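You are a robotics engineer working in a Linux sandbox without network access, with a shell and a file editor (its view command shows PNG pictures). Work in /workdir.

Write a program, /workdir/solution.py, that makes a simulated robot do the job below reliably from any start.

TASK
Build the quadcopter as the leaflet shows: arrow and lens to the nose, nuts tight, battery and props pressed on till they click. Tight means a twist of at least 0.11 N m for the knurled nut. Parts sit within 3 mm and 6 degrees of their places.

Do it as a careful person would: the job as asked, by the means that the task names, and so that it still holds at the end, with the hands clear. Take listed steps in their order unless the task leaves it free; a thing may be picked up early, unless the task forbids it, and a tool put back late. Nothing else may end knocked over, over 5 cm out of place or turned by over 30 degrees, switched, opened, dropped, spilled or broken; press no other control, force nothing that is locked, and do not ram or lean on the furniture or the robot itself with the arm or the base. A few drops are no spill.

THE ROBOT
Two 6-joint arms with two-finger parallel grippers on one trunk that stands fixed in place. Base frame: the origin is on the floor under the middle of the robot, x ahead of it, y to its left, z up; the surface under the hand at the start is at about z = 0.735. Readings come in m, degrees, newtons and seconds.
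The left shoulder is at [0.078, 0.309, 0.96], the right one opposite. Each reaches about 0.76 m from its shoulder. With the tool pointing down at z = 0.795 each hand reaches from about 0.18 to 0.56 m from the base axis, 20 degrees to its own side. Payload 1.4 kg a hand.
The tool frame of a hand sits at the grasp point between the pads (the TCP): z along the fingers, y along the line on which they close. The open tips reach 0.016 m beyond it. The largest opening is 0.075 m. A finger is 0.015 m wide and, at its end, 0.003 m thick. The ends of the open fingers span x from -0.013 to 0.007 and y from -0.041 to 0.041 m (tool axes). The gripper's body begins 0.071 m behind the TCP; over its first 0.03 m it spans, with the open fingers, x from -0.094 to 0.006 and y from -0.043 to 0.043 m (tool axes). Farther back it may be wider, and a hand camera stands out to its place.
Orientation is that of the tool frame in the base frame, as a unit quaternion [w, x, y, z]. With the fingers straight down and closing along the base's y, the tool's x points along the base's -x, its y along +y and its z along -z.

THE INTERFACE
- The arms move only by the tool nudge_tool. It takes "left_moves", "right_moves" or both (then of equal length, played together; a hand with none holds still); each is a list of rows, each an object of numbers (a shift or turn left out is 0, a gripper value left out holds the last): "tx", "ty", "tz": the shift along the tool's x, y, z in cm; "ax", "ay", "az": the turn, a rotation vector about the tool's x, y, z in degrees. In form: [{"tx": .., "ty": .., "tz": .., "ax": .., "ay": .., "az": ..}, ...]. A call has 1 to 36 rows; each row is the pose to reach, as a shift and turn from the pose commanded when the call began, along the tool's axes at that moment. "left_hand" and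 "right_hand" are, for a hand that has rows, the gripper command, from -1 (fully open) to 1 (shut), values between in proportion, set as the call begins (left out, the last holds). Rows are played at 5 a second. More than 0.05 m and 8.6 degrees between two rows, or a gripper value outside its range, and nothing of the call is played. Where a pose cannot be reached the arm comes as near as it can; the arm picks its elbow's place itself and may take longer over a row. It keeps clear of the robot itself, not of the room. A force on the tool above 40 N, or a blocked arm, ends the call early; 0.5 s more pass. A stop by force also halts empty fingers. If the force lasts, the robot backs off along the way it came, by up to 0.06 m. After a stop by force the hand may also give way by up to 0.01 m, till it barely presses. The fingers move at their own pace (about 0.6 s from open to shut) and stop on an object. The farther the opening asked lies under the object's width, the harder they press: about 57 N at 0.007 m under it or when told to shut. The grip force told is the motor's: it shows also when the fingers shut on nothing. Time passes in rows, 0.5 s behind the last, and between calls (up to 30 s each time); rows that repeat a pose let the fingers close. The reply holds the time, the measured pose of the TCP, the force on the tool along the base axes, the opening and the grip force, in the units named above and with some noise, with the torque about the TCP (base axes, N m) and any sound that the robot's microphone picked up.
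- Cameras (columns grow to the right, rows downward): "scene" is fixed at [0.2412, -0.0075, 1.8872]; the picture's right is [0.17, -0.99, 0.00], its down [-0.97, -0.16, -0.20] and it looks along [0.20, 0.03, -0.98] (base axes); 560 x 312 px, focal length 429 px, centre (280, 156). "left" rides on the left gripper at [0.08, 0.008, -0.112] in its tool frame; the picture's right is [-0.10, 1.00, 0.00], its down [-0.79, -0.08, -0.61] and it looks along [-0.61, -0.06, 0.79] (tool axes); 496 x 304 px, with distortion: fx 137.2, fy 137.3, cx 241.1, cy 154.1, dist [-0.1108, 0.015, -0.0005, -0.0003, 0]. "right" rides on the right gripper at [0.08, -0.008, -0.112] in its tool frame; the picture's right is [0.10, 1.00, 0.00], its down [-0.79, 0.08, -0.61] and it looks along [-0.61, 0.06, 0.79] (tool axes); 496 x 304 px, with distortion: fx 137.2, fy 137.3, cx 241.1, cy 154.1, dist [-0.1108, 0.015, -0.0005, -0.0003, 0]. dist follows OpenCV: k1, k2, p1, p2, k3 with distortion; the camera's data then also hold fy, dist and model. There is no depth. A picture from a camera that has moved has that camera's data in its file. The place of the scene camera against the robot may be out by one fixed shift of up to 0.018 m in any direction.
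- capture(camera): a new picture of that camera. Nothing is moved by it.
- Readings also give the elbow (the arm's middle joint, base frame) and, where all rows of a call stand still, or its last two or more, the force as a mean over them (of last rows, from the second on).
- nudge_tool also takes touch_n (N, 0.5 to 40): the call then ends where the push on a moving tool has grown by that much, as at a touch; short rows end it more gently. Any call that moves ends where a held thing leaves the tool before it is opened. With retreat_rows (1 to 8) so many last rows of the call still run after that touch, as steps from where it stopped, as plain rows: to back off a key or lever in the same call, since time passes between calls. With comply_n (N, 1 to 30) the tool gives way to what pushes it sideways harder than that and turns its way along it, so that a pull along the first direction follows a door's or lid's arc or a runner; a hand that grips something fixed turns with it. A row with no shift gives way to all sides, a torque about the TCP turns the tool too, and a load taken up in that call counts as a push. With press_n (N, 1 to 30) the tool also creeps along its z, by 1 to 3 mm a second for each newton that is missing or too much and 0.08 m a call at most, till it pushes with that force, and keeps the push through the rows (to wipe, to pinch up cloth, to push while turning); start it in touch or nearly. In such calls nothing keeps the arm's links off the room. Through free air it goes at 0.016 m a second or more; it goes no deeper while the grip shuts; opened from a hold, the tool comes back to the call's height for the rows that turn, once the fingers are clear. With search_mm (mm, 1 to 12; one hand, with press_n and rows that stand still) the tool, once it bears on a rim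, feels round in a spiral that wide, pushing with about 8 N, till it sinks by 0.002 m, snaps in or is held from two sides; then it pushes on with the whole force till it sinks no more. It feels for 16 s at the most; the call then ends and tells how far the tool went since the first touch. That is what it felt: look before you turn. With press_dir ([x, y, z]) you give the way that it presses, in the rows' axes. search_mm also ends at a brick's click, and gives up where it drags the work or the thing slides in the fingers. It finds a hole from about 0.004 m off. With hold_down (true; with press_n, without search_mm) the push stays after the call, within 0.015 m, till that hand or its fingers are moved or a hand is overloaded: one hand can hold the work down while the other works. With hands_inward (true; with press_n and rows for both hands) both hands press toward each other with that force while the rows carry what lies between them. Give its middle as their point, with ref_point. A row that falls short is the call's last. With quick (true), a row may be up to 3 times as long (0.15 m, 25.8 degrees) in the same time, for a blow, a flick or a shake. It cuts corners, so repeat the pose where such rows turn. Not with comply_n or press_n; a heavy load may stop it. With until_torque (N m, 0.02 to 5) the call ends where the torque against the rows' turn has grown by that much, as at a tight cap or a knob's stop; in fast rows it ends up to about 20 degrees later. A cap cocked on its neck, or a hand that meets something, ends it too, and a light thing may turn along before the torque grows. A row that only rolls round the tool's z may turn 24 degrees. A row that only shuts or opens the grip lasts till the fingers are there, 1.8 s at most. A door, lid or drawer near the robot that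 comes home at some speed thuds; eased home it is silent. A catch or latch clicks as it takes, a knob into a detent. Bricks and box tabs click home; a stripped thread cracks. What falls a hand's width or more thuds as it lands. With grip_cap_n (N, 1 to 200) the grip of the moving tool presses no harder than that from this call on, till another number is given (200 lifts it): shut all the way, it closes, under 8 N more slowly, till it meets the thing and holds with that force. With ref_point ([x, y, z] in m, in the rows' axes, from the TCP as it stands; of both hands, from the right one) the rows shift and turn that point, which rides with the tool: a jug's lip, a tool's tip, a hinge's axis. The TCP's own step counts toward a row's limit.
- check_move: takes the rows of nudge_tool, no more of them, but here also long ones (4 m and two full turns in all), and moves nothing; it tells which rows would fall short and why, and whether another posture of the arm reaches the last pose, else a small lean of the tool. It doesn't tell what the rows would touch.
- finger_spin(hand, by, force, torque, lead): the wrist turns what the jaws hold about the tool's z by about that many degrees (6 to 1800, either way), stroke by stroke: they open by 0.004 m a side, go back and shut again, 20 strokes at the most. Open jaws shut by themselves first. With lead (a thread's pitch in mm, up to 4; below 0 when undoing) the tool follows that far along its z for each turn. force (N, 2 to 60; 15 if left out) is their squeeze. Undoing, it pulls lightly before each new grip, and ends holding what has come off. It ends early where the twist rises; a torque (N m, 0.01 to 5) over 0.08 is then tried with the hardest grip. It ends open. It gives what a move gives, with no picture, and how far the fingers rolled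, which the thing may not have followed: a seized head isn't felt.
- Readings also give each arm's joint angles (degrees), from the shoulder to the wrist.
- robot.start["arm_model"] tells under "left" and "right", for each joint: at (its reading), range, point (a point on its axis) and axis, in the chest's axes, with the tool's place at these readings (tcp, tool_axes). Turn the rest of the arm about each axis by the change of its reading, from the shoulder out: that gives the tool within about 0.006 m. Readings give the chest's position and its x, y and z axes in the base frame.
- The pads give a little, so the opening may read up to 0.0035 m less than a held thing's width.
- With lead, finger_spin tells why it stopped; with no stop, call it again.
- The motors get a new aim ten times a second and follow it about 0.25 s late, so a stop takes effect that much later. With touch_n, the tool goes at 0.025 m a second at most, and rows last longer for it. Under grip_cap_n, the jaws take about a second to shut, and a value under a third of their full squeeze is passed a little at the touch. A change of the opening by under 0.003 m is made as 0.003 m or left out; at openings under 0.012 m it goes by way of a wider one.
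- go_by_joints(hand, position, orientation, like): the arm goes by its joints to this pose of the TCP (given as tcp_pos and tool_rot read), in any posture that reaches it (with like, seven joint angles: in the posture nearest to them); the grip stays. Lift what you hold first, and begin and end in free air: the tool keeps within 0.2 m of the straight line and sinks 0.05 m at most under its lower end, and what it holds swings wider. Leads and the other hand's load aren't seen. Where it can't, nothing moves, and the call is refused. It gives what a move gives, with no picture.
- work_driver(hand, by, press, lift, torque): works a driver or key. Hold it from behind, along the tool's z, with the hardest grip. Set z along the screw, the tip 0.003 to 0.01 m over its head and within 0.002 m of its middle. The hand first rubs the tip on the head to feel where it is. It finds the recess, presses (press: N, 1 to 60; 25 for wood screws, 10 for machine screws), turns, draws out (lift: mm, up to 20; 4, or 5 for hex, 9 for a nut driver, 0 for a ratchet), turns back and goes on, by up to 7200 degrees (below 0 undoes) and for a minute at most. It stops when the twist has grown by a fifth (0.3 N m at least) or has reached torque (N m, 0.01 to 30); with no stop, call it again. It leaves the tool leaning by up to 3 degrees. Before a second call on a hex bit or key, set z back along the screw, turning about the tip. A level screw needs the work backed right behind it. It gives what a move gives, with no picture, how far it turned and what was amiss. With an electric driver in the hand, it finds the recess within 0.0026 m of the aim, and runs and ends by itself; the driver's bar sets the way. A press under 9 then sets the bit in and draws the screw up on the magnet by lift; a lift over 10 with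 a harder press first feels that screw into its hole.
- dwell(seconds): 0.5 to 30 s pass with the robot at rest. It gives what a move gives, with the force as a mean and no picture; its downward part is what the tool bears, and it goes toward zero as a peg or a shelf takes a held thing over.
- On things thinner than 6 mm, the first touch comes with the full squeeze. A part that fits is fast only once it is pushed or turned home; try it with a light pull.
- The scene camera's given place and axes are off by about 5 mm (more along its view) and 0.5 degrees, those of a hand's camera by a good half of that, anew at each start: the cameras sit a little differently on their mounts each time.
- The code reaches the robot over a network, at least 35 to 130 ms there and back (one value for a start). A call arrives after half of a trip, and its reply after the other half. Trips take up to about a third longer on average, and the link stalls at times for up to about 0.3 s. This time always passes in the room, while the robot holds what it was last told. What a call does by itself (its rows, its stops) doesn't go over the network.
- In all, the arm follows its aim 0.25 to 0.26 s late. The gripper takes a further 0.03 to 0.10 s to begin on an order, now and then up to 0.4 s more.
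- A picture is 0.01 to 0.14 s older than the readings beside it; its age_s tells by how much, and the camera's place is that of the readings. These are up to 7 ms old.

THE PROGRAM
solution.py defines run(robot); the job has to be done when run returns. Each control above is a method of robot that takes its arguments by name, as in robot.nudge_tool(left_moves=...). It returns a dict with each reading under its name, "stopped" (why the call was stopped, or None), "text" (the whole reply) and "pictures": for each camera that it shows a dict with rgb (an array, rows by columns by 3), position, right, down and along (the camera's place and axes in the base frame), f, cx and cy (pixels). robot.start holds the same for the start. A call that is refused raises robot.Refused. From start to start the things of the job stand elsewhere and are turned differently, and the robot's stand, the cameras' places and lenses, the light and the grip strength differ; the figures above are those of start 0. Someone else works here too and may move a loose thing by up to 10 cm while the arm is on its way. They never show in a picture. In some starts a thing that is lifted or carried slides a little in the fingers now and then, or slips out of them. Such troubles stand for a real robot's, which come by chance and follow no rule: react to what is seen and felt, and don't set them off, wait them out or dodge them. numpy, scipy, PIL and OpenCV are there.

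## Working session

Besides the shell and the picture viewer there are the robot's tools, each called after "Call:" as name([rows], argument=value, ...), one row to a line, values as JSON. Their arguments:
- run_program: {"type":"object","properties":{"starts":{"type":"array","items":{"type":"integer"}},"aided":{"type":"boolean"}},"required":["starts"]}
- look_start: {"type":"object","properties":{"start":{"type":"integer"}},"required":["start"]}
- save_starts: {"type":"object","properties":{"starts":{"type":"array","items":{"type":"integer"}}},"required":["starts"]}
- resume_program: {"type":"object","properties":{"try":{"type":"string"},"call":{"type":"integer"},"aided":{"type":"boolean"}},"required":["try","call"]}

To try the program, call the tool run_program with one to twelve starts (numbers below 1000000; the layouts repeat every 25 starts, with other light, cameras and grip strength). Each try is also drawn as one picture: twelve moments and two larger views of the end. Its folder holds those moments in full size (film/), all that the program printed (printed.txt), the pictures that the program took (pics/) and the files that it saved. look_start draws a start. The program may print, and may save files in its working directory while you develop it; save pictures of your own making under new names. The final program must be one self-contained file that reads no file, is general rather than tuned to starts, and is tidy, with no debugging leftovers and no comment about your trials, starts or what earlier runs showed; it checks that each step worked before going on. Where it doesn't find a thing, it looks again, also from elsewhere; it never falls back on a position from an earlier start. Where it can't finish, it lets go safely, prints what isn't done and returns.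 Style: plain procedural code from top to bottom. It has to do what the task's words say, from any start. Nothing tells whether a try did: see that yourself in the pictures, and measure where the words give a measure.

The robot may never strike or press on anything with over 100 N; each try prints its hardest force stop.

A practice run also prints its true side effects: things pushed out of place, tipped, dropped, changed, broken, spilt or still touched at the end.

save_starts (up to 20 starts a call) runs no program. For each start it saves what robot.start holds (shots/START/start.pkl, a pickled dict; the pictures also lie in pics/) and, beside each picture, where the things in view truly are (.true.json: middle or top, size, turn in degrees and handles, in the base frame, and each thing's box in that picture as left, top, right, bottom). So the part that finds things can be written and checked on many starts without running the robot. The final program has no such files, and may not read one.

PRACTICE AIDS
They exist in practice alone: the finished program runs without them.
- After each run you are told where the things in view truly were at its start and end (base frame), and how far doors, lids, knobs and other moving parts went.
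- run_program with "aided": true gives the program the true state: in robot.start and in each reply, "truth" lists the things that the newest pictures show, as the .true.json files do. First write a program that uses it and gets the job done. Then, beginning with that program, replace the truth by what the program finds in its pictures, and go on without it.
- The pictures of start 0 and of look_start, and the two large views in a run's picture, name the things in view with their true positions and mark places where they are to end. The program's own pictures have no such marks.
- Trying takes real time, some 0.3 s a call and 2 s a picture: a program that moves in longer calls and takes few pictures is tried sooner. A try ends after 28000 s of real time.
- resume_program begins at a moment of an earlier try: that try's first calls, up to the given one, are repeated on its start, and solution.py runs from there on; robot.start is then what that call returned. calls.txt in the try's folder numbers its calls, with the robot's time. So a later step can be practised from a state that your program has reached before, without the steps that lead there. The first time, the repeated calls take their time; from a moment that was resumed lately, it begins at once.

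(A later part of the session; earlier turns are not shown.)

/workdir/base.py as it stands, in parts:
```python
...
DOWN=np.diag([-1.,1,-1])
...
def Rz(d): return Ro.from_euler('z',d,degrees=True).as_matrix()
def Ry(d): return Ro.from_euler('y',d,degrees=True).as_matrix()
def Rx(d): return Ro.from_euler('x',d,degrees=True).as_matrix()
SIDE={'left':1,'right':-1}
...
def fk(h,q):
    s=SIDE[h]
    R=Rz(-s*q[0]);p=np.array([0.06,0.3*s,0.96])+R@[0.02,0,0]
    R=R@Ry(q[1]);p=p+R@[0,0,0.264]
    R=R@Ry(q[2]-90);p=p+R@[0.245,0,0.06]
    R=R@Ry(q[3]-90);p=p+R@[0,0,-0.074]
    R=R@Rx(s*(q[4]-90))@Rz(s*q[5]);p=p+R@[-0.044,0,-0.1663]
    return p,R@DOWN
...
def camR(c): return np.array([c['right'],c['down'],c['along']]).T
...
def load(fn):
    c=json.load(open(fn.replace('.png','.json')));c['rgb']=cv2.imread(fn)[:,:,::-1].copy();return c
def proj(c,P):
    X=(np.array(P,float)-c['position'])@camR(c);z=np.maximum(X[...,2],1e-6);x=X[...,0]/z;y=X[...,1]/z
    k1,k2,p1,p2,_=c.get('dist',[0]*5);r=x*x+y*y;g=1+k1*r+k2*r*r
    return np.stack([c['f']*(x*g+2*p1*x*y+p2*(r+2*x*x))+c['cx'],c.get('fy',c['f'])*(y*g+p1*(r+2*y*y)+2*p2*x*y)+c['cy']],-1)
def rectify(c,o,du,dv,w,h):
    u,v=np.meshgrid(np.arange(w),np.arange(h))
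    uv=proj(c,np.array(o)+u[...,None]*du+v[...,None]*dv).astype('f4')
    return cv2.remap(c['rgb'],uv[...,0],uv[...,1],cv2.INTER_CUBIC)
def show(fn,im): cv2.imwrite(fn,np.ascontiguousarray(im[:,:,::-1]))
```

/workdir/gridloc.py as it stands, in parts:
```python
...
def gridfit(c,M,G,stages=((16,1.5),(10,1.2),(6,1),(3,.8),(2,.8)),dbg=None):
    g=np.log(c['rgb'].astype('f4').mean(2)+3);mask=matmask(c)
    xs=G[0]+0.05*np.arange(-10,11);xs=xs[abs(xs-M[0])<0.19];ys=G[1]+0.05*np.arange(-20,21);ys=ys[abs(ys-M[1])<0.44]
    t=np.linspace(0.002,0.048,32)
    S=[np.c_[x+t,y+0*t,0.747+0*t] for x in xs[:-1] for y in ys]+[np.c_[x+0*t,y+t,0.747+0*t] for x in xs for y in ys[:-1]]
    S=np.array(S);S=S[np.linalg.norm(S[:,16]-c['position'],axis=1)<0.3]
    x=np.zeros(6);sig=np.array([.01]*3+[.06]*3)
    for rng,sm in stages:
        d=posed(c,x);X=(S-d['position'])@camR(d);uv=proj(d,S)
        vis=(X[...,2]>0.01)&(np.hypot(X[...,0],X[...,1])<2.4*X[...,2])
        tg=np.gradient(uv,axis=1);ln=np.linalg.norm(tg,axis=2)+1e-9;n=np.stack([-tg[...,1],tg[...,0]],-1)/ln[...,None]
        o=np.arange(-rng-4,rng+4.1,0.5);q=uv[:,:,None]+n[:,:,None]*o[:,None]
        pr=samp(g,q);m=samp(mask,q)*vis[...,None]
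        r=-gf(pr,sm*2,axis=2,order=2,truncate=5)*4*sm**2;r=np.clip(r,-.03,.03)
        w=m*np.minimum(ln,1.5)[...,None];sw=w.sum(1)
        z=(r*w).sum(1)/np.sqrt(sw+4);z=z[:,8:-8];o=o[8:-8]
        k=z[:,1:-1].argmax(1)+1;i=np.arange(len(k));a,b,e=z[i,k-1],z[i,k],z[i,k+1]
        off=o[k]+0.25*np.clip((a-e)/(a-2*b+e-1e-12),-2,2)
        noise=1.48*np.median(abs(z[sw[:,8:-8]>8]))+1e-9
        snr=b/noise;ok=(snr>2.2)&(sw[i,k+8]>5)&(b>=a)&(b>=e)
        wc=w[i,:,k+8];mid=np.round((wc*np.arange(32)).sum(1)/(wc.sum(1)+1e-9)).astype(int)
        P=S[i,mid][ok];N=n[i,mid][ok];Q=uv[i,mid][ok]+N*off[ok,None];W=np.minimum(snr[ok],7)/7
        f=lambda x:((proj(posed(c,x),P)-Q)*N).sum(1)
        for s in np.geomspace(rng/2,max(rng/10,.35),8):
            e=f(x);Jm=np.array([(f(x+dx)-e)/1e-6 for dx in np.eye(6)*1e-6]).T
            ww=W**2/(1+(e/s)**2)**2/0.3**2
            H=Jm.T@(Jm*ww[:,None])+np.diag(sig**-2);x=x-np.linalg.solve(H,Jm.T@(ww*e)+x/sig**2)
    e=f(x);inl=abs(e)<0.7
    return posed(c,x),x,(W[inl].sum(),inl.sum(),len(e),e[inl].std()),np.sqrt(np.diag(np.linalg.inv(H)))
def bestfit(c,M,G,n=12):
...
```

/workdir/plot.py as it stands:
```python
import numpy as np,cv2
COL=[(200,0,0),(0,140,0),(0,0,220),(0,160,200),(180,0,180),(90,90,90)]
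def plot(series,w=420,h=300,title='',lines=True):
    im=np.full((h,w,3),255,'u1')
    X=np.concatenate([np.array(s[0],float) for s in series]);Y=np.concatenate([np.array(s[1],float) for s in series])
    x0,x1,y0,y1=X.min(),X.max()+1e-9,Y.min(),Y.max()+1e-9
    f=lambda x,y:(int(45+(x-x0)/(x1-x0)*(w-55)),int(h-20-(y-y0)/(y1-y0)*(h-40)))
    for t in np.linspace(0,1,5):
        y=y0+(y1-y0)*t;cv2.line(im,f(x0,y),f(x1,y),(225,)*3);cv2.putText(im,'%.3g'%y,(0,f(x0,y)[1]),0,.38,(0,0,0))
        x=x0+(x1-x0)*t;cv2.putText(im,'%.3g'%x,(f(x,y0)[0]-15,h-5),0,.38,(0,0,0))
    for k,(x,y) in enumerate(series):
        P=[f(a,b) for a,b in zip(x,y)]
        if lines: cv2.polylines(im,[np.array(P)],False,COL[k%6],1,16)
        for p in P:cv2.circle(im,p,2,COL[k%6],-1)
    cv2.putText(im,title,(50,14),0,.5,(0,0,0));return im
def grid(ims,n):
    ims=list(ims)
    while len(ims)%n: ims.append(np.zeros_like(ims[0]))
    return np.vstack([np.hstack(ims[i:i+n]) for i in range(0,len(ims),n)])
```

```bash
cd /workdir; sed -i 's/    return posed(c,x),x,(W\[inl\].sum(),inl.sum(),len(e),e\[inl\].std()),np.sqrt(np.diag(np.linalg.inv(H)))/    d=posed(c,x);d["meas"]=(P[inl],N[inl],Q[inl],W[inl])\n    return d,x,(W[inl].sum(),inl.sum(),len(e),e[inl].std()),np.sqrt(np.diag(np.linalg.inv(H)))/' gridloc.py
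cat > calib.py <<'E'
from gridloc import *
from scipy.optimize import least_squares
JI=[0,1,3,4,5,6]
def chain(h,q):
    s=SIDE[h];P=[];A=[]
    R=np.eye(3);p=np.array([0.06,0.3*s,0.96]);P.append(p);A.append([0,0,-s])
    R=Rz(-s*q[0]);p=p+R@[0.02,0,0];P.append(p);A.append(R[:,1])
    R=R@Ry(q[1]);p=p+R@[0,0,0.264];P.append(p);A.append(R[:,1])
    R=R@Ry(q[2]-90);p=p+R@[0.245,0,0.06];P.append(p);A.append(R[:,1])
    R=R@Ry(q[3]-90);p=p+R@[0,0,-0.074];P.append(p);A.append(s*R[:,0])
    R=R@Rx(s*(q[4]-90));P.append(p);A.append(s*R[:,2])
    R=R@Rz(s*q[5]);t=p+R@[-0.044,0,-0.1663]
    return np.array(P),np.array(A,float),t,R@DOWN
def grav(h,q):
    P,A,t,R=chain(h,q)
    ms=[(1.47,(P[1]+P[2])/2,1),(.98,(P[2]+P[3])/2,2),(.47,(P[3]+P[4])/2,3),(.4,P[4]+R[:,2]*.02,4),(.6,t+R@[-.035,0,-.095],5)]
    return np.array([sum(np.cross(c-P[j],[0,0,-9.81*m])@A[j] for m,c,k in ms if k>=j) for j in range(6)])
def model(e,x):
    h=e['h'];c=e['pic'];q=e['qm']
    if 'g' not in e:
        e['g']=grav(h,q);p,R=fk(h,q);e['T']=(R.T@(c['position']-p),R.T@camR(c))
    p,R=fk(h,q+x[:6]+x[12:18]*e['g']+x[18:24]*np.tanh(e['g']/0.03));t,Rc=e['T']
    d=dict(c);d['position']=p+R@(t+x[6:9]*1e-3)+[*x[24:27]*1e-3];d['right'],d['down'],d['along']=(R@Ro.from_rotvec(x[9:12],degrees=True).as_matrix()@Rc).T
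    return d
def resid(e,x):
    P,N,Q,W=e['true']['meas'];return ((proj(model(e,x),P)-Q)*N).sum(1)*W/0.2
def fit(E,sig,x0=None):
    act=np.nonzero(sig)[0]
    def full(y): x=np.zeros(len(sig));x[act]=y;return x
    f=lambda y:np.r_[np.concatenate([resid(e,full(y)) for e in E]),y/sig[act]]
    y=np.zeros(len(act)) if x0 is None else x0[act]
    for fs in ((30,5,1.5) if x0 is None else (1.5,)):
        r=least_squares(f,y,loss='cauchy',f_scale=fs,max_nfev=25);y=r.x
    return full(y),r.cost,full(np.sqrt(np.diag(np.linalg.inv(r.jac.T@r.jac))))
E
python3 - <<'E'
from calib import *
np.set_printoptions(precision=2)
P=pickle.load(open('survey28.pkl','rb'))
M=np.array([.555,.08]);G=M+[.025,.025]
ST=((4,1),(3,.8),(2,.8))
for e in P:
    e['qm']=np.array(e['r'][e['h']+'_joint angles'])[JI]
    e['true']=gridfit(e['true'],M,G,ST)[0]
for h in SIDE:
    E=[e for e in P if e['h']==h and (e['tag']!='hy' or P.index(e)%3==0 if False else e['h']==h)]
    E=[e for i,e in enumerate(E) if e['tag']!='hy' or i%4==0]
    sig=np.r_[[4]*6,[3]*3,[.4]*3,[0]*12,0,0,0.]
    x,c,sd=fit(E,sig);print(h,x,c)
    for e in E: e['true']=gridfit(model(e,x),M,G,((6,1),)+ST)[0]
    for name,sig in(('off',np.r_[[4]*6,[3]*3,[.4]*3,[0]*12,0,0,0.]),('sag',np.r_[[4]*6,[3]*3,[.4]*3,0,[1]*5,[0]*6,0,0,0.]),('sag+bl',np.r_[[4]*6,[3]*3,[.4]*3,0,[1]*5,0,0,0,1,1,1,0,0,0.]),('mount',np.r_[[4]*6,[5]*3,[4]*3,0,[1]*5,0,0,0,1,1,1,3,3,3.])):
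        x,c,sd=fit(E,sig,x);print(name,c,sum(len(e['true']['meas'][0]) for e in E),'\n',x,'\n',sd)
    for e in E:
        d,y,q,sd=gridfit(model(e,x),M,G,ST);e['true']=d
        print(e['tag'],y[:3]*1e3,np.degrees(y[3:]),np.round(q,2),sd[:3]*1e3,resid(e,x).std().round(1),e['g'])
    for e in P:
        if e['h']==h:e['model']=model(e,x)
pickle.dump(P,open('survey28.pkl','wb'))
E
```

```text
left [-1.01 -0.14  0.09  0.52 -1.23  7.78 -3.26  1.24  0.15  0.24 -0.02  0.03  0.    0.    0.    0.    0.    0.    0.    0.    0.    0.    0.    0.    0.    0.    0.  ] 619.2405752800629
off 520.0111864870341 327 
 [-1.03 -0.12  0.09  0.52 -1.28  7.75 -3.27  1.23  0.14  0.25 -0.04  0.01  0.    0.    0.    0.    0.    0.    0.    0.    0.    0.    0.    0.    0.    0.    0.  ] 
 [0.02 0.04 0.06 0.06 0.05 0.39 0.21 0.83 0.14 0.05 0.06 0.39 0.   0.   0.   0.   0.   0.   0.   0.   0.   0.   0.   0.   0.   0.   0.  ]
sag 448.137999630357 327 
 [-0.95  0.42 -0.66 -0.04 -0.89  7.76 -4.77  1.41 -0.61  0.53  0.43 -0.08  0.   -0.05  0.16  0.59 -0.55  0.29  0.    0.    0.    0.    0.    0.    0.    0.    0.  ] 
 [0.03 0.13 0.11 0.07 0.05 0.4  0.25 0.84 0.27 0.06 0.07 0.4  0.   0.01 0.02 0.06 0.2  0.89 0.   0.   0.   0.   0.   0.   0.   0.   0.  ]
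sag+bl 423.9646372162848 327 
 [-0.99 -0.25 -0.16  6.78 -0.99  7.68 -4.64  1.17  0.27  0.5   0.5  -0.13  0.    0.    0.08  0.75 -1.42 -0.04  0.    0.    0.   -6.93  0.28 -0.02  0.    0.    0.  ] 
 [0.03 0.11 0.09 0.42 0.05 0.41 0.28 0.88 0.28 0.07 0.07 0.41 0.   0.01 0.02 0.06 0.23 0.99 0.   0.   0.   0.42 0.05 0.09 0.   0.   0.  ]
mount 301.7654851827674 327 
 [-0.38 -3.93  2.67  1.35 -1.7   8.11 -2.36  0.08  1.65 -0.25 -0.09 -0.1   0.    0.18 -0.19  0.21 -0.15  0.25  0.    0.    0.   -0.85  0.32  0.05  6.16  7.78 -5.33] 
 [0.03 0.36 0.17 0.46 0.06 1.9  0.4  4.03 0.41 0.06 0.07 1.9  0.   0.02 0.02 0.07 0.25 1.03 0.   0.   0.   0.42 0.06 0.09 0.36 0.3  1.21]
hy [-1.06 -0.01 -0.85] [-0.12 -0.32  0.04] [11.72 22.   22.    0.16] [1.32 1.78 0.91] 1.5 [ 0.   10.26  5.15  0.62  0.   -0.  ]
hy [-1.66 -0.93 -0.62] [ 0.27 -0.51  0.13] [ 9.71 20.   20.    0.22] [2.59 3.61 1.25] 0.8 [ 0.   10.    5.15  0.59 -0.02  0.  ]
hy [ 0.32 -0.81  0.33] [0.01 0.02 0.11] [ 9.29 17.   17.    0.14] [1.7  1.88 1.21] 0.6 [ 0.   10.74  5.31  0.74  0.02 -0.  ]
hy [-0.49  1.78 -1.41] [-0.19 -0.23  0.1 ] [ 9.56 20.   21.    0.17] [1.18 1.36 0.84] 1.3 [ 0.   10.53  5.17  0.65  0.01 -0.  ]
frame [ 1.63  1.92 -1.73] [-0.17 -0.04  0.23] [ 7.88 14.   14.    0.2 ] [2.73 2.18 1.31] 3.0 [ 0.   13.51  5.72  0.94  0.17 -0.04]
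frame [-0.58  1.18 -2.52] [-0.37 -0.79 -0.19] [ 6.61 13.   14.    0.18] [1.59 2.74 1.53] 1.9 [ 0.   10.91  4.81  1.29  0.04 -0.04]
frame [ 0.46  0.12 -3.42] [ 0.   -1.07  0.06] [ 7.96 13.   15.    0.27] [0.46 1.36 1.33] 2.3 [ 0.   11.36  5.12  1.18  0.04 -0.02]
frame [-0.04  0.    0.13] [ 0.56 -0.08 -0.08] [ 7.97 15.   17.    0.21] [1.19 1.82 1.52] 3.4 [ 0.   12.75  5.36  0.55  0.28 -0.  ]
frame [ 0.47 -2.06  1.03] [0.87 0.23 0.14] [4.83 9.   9.   0.16] [1.62 1.68 1.44] 1.3 [ 0.   11.91  5.36  1.05  0.02  0.04]
frame [-1.2  -2.01 -2.34] [ 0.09 -0.71  0.02] [ 9.5  21.   22.    0.11] [0.81 1.1  1.36] 3.0 [ 0.   10.1   3.15  1.3  -0.   -0.05]
frame [ 0.65  1.04 -2.71] [ 0.48 -0.64  0.25] [ 7.04 14.   14.    0.11] [0.78 3.91 1.1 ] 2.8 [ 0.   10.59  4.77  1.23 -0.08 -0.  ]
frame [-0.37 -2.74  0.57] [ 0.34  0.11 -0.13] [ 5.53 13.   13.    0.19] [1.65 3.31 1.94] 2.5 [ 0.   12.23  5.38  0.64  0.26  0.03]
clamp [-0.26 -0.79 -0.06] [ 0.02 -0.2  -0.19] [11.48 21.   21.    0.23] [0.34 0.92 0.63] 1.7 [ 0.    6.95  3.58  1.18 -0.01 -0.  ]
clamp [0.87 0.44 0.41] [ 0.08  0.3  -0.18] [ 6.99 14.   14.    0.05] [0.98 0.82 0.59] 0.8 [0.   8.54 3.83 0.04 0.4  0.  ]
arm [-1.06  0.77 -0.32] [-0.24 -0.4   0.01] [ 5.97 13.   13.    0.15] [4.19 1.69 4.12] 0.8 [ 0.   12.95  5.27  0.43  0.   -0.  ]
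arm [ 1.16  1.38 -1.64] [-0.7  -0.52 -0.31] [ 6.85 12.   13.    0.24] [1.35 1.36 1.91] 1.7 [ 0.   10.42  4.48  1.05  0.18 -0.03]
arm [-1.36  2.77 -0.24] [ 0.5  -0.56  0.04] [ 5.32 11.   11.    0.24] [2.22 2.34 1.7 ] 6.6 [ 0.   11.42  4.63  0.1  -0.35 -0.  ]
arm [ 0.72  0.42 -0.34] [-0.21  0.02 -0.21] [ 9.94 17.   17.    0.12] [0.96 0.72 0.65] 1.0 [ 0.   12.    4.77  0.1   0.35 -0.  ]
red [ 0.25  1.56 -0.22] [-0.35 -0.44  0.2 ] [4.04 8.   8.   0.02] [2.83 1.35 2.52] 2.4 [ 0.   11.46  4.43  1.26  0.06 -0.05]
blue [-0.81 -0.49 -0.87] [ 0.27 -0.51 -0.17] [11.5  20.   22.    0.16] [0.6  0.83 0.61] 1.1 [ 0.    8.88  4.36  0.87 -0.16 -0.  ]
cam [-0.24  1.43 -1.29] [ 0.01 -0.51  0.7 ] [ 7.07 11.   12.    0.17] [0.52 2.01 1.23] 6.1 [ 0.   12.14  5.31  1.    0.08  0.  ]
cam [ 0.76 -0.24  0.06] [ 0.11  0.04 -0.46] [ 7.71 16.   16.    0.22] [1.41 0.54 0.7 ] 1.1 [ 0.   12.42  4.87  0.15  0.4   0.02]
right [ 1.07 -0.47  0.76 -0.9   2.37 -0.4   1.23  0.39 -4.84  0.24  0.17 -0.03  0.    0.    0.    0.    0.    0.    0.    0.    0.    0.    0.    0.    0.    0.    0.  ] 271.3347651315011
off 227.3718767078832 186 
 [ 1.08 -0.49  0.78 -0.9   2.36 -0.4   1.17  0.24 -4.75  0.26  0.19 -0.02  0.    0.    0.    0.    0.    0.    0.    0.    0.    0.    0.    0.    0.    0.    0.  ] 
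 [0.03 0.03 0.07 0.08 0.07 0.38 0.25 0.86 0.15 0.07 0.09 0.38 0.   0.   0.   0.   0.   0.   0.   0.   0.   0.   0.   0.   0.   0.   0.  ]
sag 158.80023752516718 186 
 [ 0.99 -2.02  1.33 -0.86  2.04 -0.37  5.4   0.47 -2.96  0.47 -0.41 -0.08  0.    0.08 -0.04  0.06  1.31 29.94  0.    0.    0.    0.    0.    0.    0.    0.    0.  ] 
 [0.03 0.17 0.1  0.08 0.07 0.39 0.42 0.9  0.35 0.07 0.1  0.39 0.   0.01 0.02 0.08 0.25 3.57 0.   0.   0.   0.   0.   0.   0.   0.   0.  ]
sag+bl 144.516704976642 186 
 [ 0.98 -1.34  1.36 -1.91  2.01 -0.38  2.7   0.25 -4.05  0.48 -0.23 -0.07  0.    0.04 -0.02 -0.21  1.9   0.13  0.    0.    0.    0.96 -0.03  0.43  0.    0.    0.  ] 
 [0.03 0.13 0.1  0.18 0.07 0.39 0.49 0.88 0.28 0.06 0.09 0.39 0.   0.01 0.02 0.07 0.36 1.01 0.   0.   0.   0.14 0.05 0.15 0.   0.   0.  ]
mount 140.34428216224316 186 
 [ 0.99 -1.35  1.32 -1.89  2.06  1.09  1.93 -2.66 -3.4   0.51 -0.11 -1.57  0.    0.05 -0.05 -0.1   1.5   0.14  0.    0.    0.    0.86  0.07  0.22 -1.53 -0.26 -0.21] 
 [0.05 0.49 0.14 0.26 0.08 2.   0.64 4.41 0.35 0.08 0.11 2.   0.   0.02 0.02 0.08 0.36 1.01 0.   0.   0.   0.16 0.05 0.17 0.59 0.55 1.6 ]
hy [-0.91  0.32  2.27] [ 0.21 -0.03 -0.41] [3.95 9.   9.   0.07] [6.01 7.44 4.42] 1.0 [ 0.    7.56  4.73  0.42 -0.    0.  ]
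hy [-0.04  0.12 -0.09] [ 0.13  0.04 -0.1 ] [2.1  5.   5.   0.04] [8.24 8.72 9.34] 0.3 [ 0.    7.11  4.64  0.36 -0.02  0.  ]
hy [-2.51 -1.68  2.2 ] [ 0.82 -0.31  0.05] [ 6.11 14.   14.    0.12] [4.6  4.6  3.48] 1.3 [ 0.    8.02  4.8   0.5   0.02 -0.  ]
hy [-2.28 -1.16  1.52] [ 0.64 -0.48 -0.15] [ 6.13 14.   14.    0.1 ] [4.14 5.49 4.15] 0.9 [ 0.    7.7   4.71  0.44  0.01 -0.  ]
deck [1.22 2.43 0.99] [-0.89  0.45  0.06] [ 5.14 11.   11.    0.17] [2.72 2.26 1.68] 1.0 [ 0.   13.2   5.61  1.06 -0.16  0.05]
deck [-0.58  0.56 -0.89] [-0.07 -0.32  0.25] [ 7.36 13.   14.    0.16] [0.54 1.08 0.99] 2.2 [ 0.   12.49  5.57  0.99 -0.09 -0.  ]
deck [ 0.53 -1.34 -0.47] [0.32 0.33 0.32] [ 6.67 15.   16.    0.16] [1.4  0.68 0.81] 2.9 [ 0.   13.02  5.35  0.54  0.28 -0.  ]
deck [ 1.72 -0.07 -1.56] [-0.37 -0.16 -0.45] [ 8.59 15.   15.    0.18] [0.51 0.88 0.96] 5.2 [ 0.   11.1   5.    1.13 -0.09 -0.  ]
deck [0.86 0.47 0.17] [-0.16  0.21  0.15] [ 7.62 13.   13.    0.13] [0.94 0.69 1.09] 0.9 [ 0.   12.03  5.45  1.01  0.06  0.01]
deck [-0.6   0.79 -1.59] [-0.43 -0.63 -0.11] [ 7.33 14.   16.    0.21] [0.75 0.73 1.03] 0.9 [ 0.   13.34  5.42  0.57 -0.28 -0.  ]
batt [ 1.28 -2.26 -0.71] [ 0.22 -0.26 -0.74] [1.93 5.   5.   0.02] [5.85 5.29 2.78] 1.4 [ 0.   12.77  5.42  1.07  0.15 -0.05]
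batt [ 0.47 -4.14 -0.29] [ 0.28  0.08 -0.25] [ 8.33 15.   15.    0.14] [0.68 0.45 0.81] 10.5 [ 0.   12.29  5.21  0.69  0.3   0.  ]
batt [ 1.2  -0.39 -1.57] [-0.02 -0.32 -0.5 ] [ 5.3  11.   11.    0.21] [1.24 1.92 1.69] 1.7 [ 0.   10.39  4.68  1.3   0.01 -0.02]
prop [ 0.55 -0.77 -0.86] [0.52 0.01 0.38] [ 7.73 13.   14.    0.06] [0.48 1.25 1.32] 1.4 [ 0.    8.52  4.06  1.18 -0.    0.  ]
prop [-0.18 -1.14 -1.06] [ 0.1  -0.41 -0.12] [ 8.34 15.   16.    0.2 ] [0.45 0.97 1.27] 1.8 [ 0.    6.02  3.29  1.18 -0.01  0.  ]
prop [-0.88  0.17  0.47] [-0.7  -0.09 -0.  ] [3.15 7.   7.   0.03] [1.64 5.58 2.21] 3.0 [ 0.    8.34  3.76  0.01 -0.4   0.  ]
nut [0.01 0.15 0.05] [ 0.02  0.04 -0.17] [2.44 3.   3.   0.  ] [9.   4.16 7.47] 0.1 [ 0.    8.85  3.01  1.07  0.14 -0.05]
```

```bash
cd /workdir
cat >> base.py <<'E'
def lookat(c,P,size,n=600,up=(0,0,1)):
    P=np.array(P,float);a=P-c['position'];a/=np.linalg.norm(a);r=np.cross(a,up);r/=np.linalg.norm(r);d=np.cross(a,r)
    s=size/n;return rectify(c,P-r*size/2-d*size/2,r*s,d*s,n,n)
def gam(im,g=0.6): return (255*(im/255.)**g).astype('u1')
E
python3 - <<'E'
from calib import *
from plot import *
P=pickle.load(open('survey28.pkl','rb'))
F=[.577,.08,.765]
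show('v/a.png',grid([gam(lookat(P[i]['true'],F,0.14,620)) for i in (26,27,29,32,33,41)],3))
E
```

```text
(no output)
```

View /workdir/v/a.png

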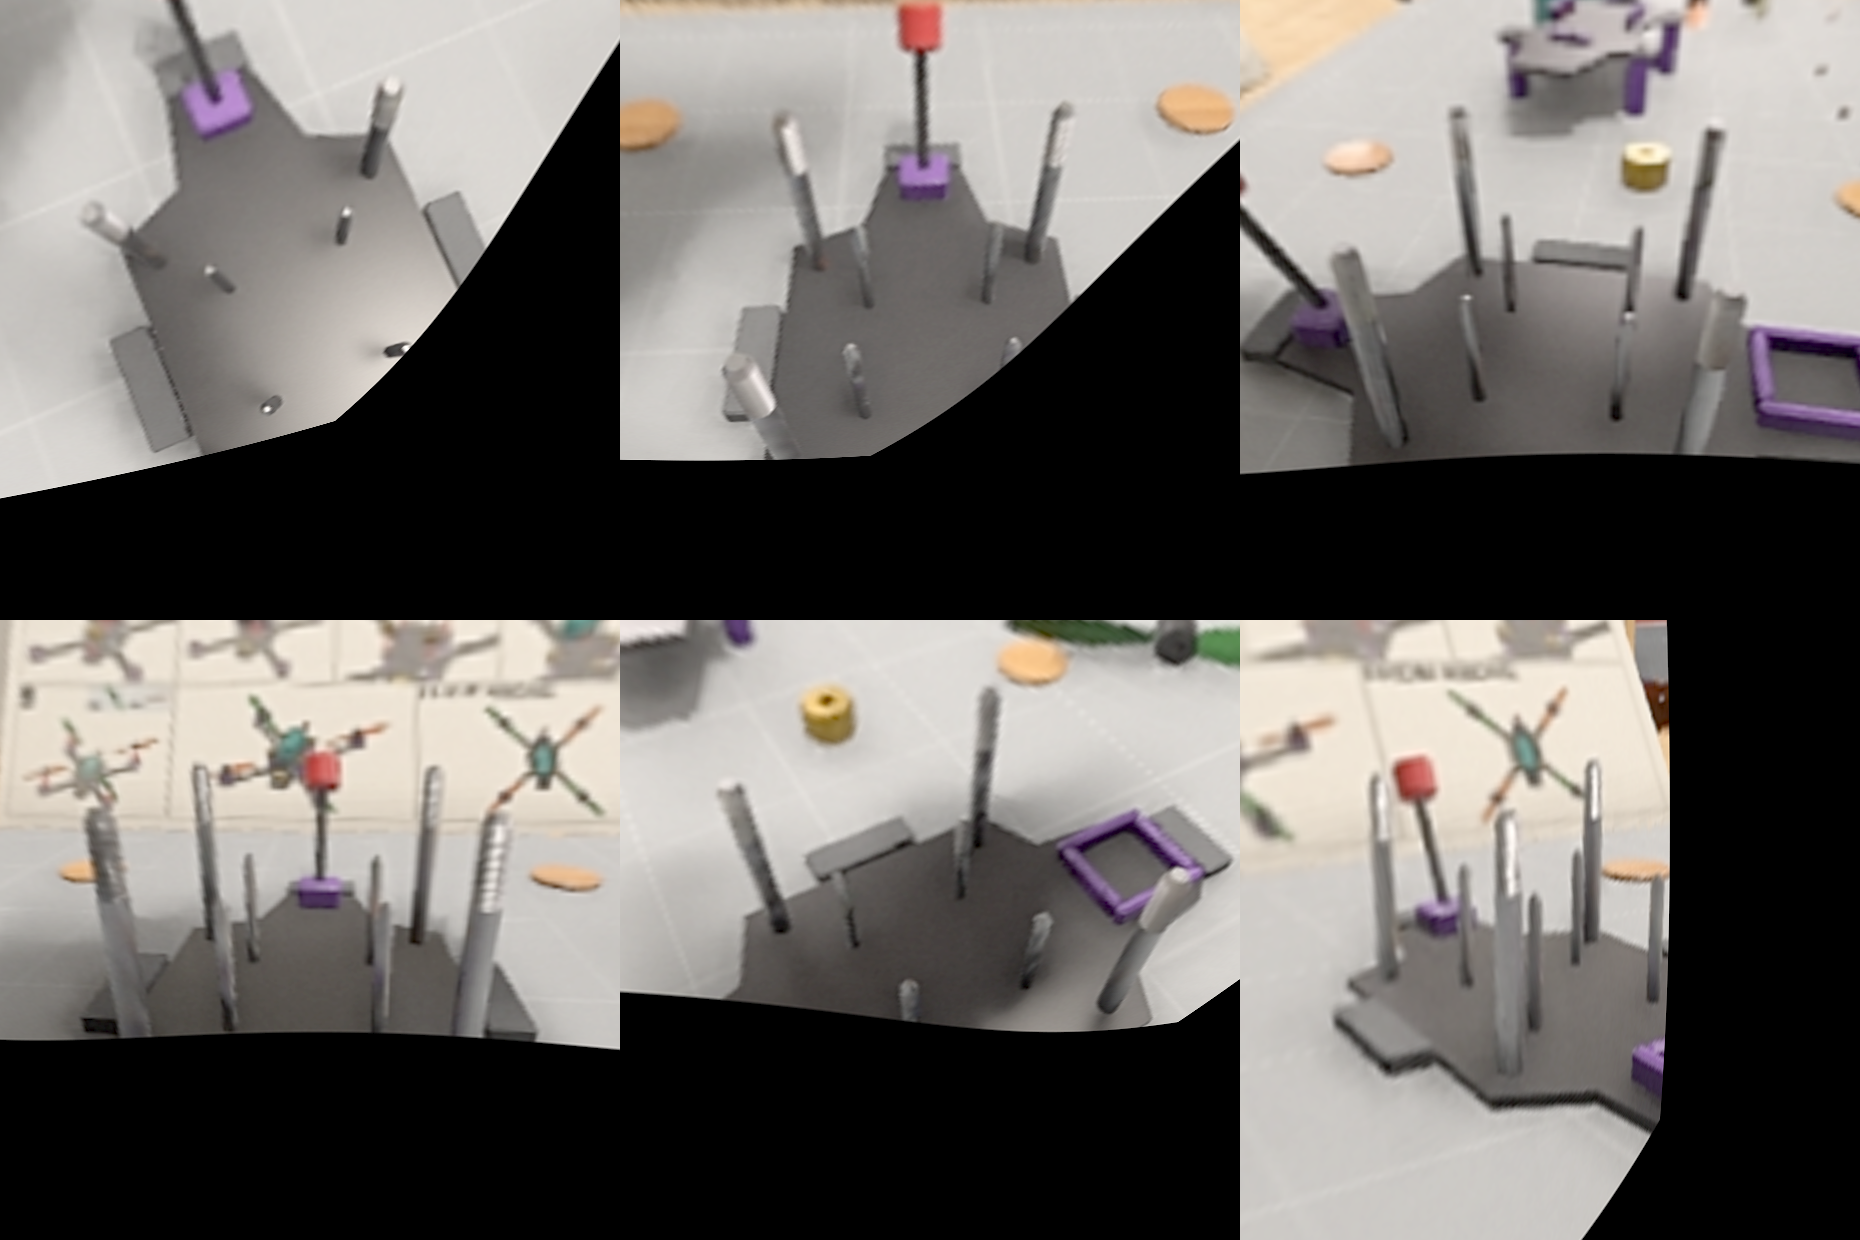

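```bash
cd /workdir; python3 - <<'E'
from calib import *
from plot import *
P=pickle.load(open('survey28.pkl','rb'))
D=[.593,-.105,.77]
L=[(44,D,.15),(45,D,.13),(46,D,.11),(47,D,.13),(48,D,.13),(49,D,.13),(51,[.613,-.238,.76],.07),(52,[.613,-.238,.76],.09),(53,[.497,-.297,.754],.07),(54,[.4,-.275,.757],.07),(55,[.497,-.297,.754],.07),(56,[.449,-.368,.753],.04)]
show('v/a.png',grid([gam(lookat(P[i]['model'],c,s,460)) for i,c,s in L],4))
L=[(34,[.435,.28,.757],.11),(35,[.435,.28,.757],.11),(37,[.529,.44,.76],.07),(38,[.529,.45,.76],.06),(39,[.529,.45,.76],.06),(40,[.605,.289,.756],.07),(41,[.485,.19,.753],.07),(42,[.591,.459,.758],.05),(43,[.591,.459,.758],.05),(36,[.529,.405,.758],.16),(41,[.435,.28,.757],.11),(55,[.4,-.275,.757],.05)]
show('v/b.png',grid([gam(lookat(P[i]['model'],c,s,460)) for i,c,s in L],4))
E
```

```text
(no output)
```

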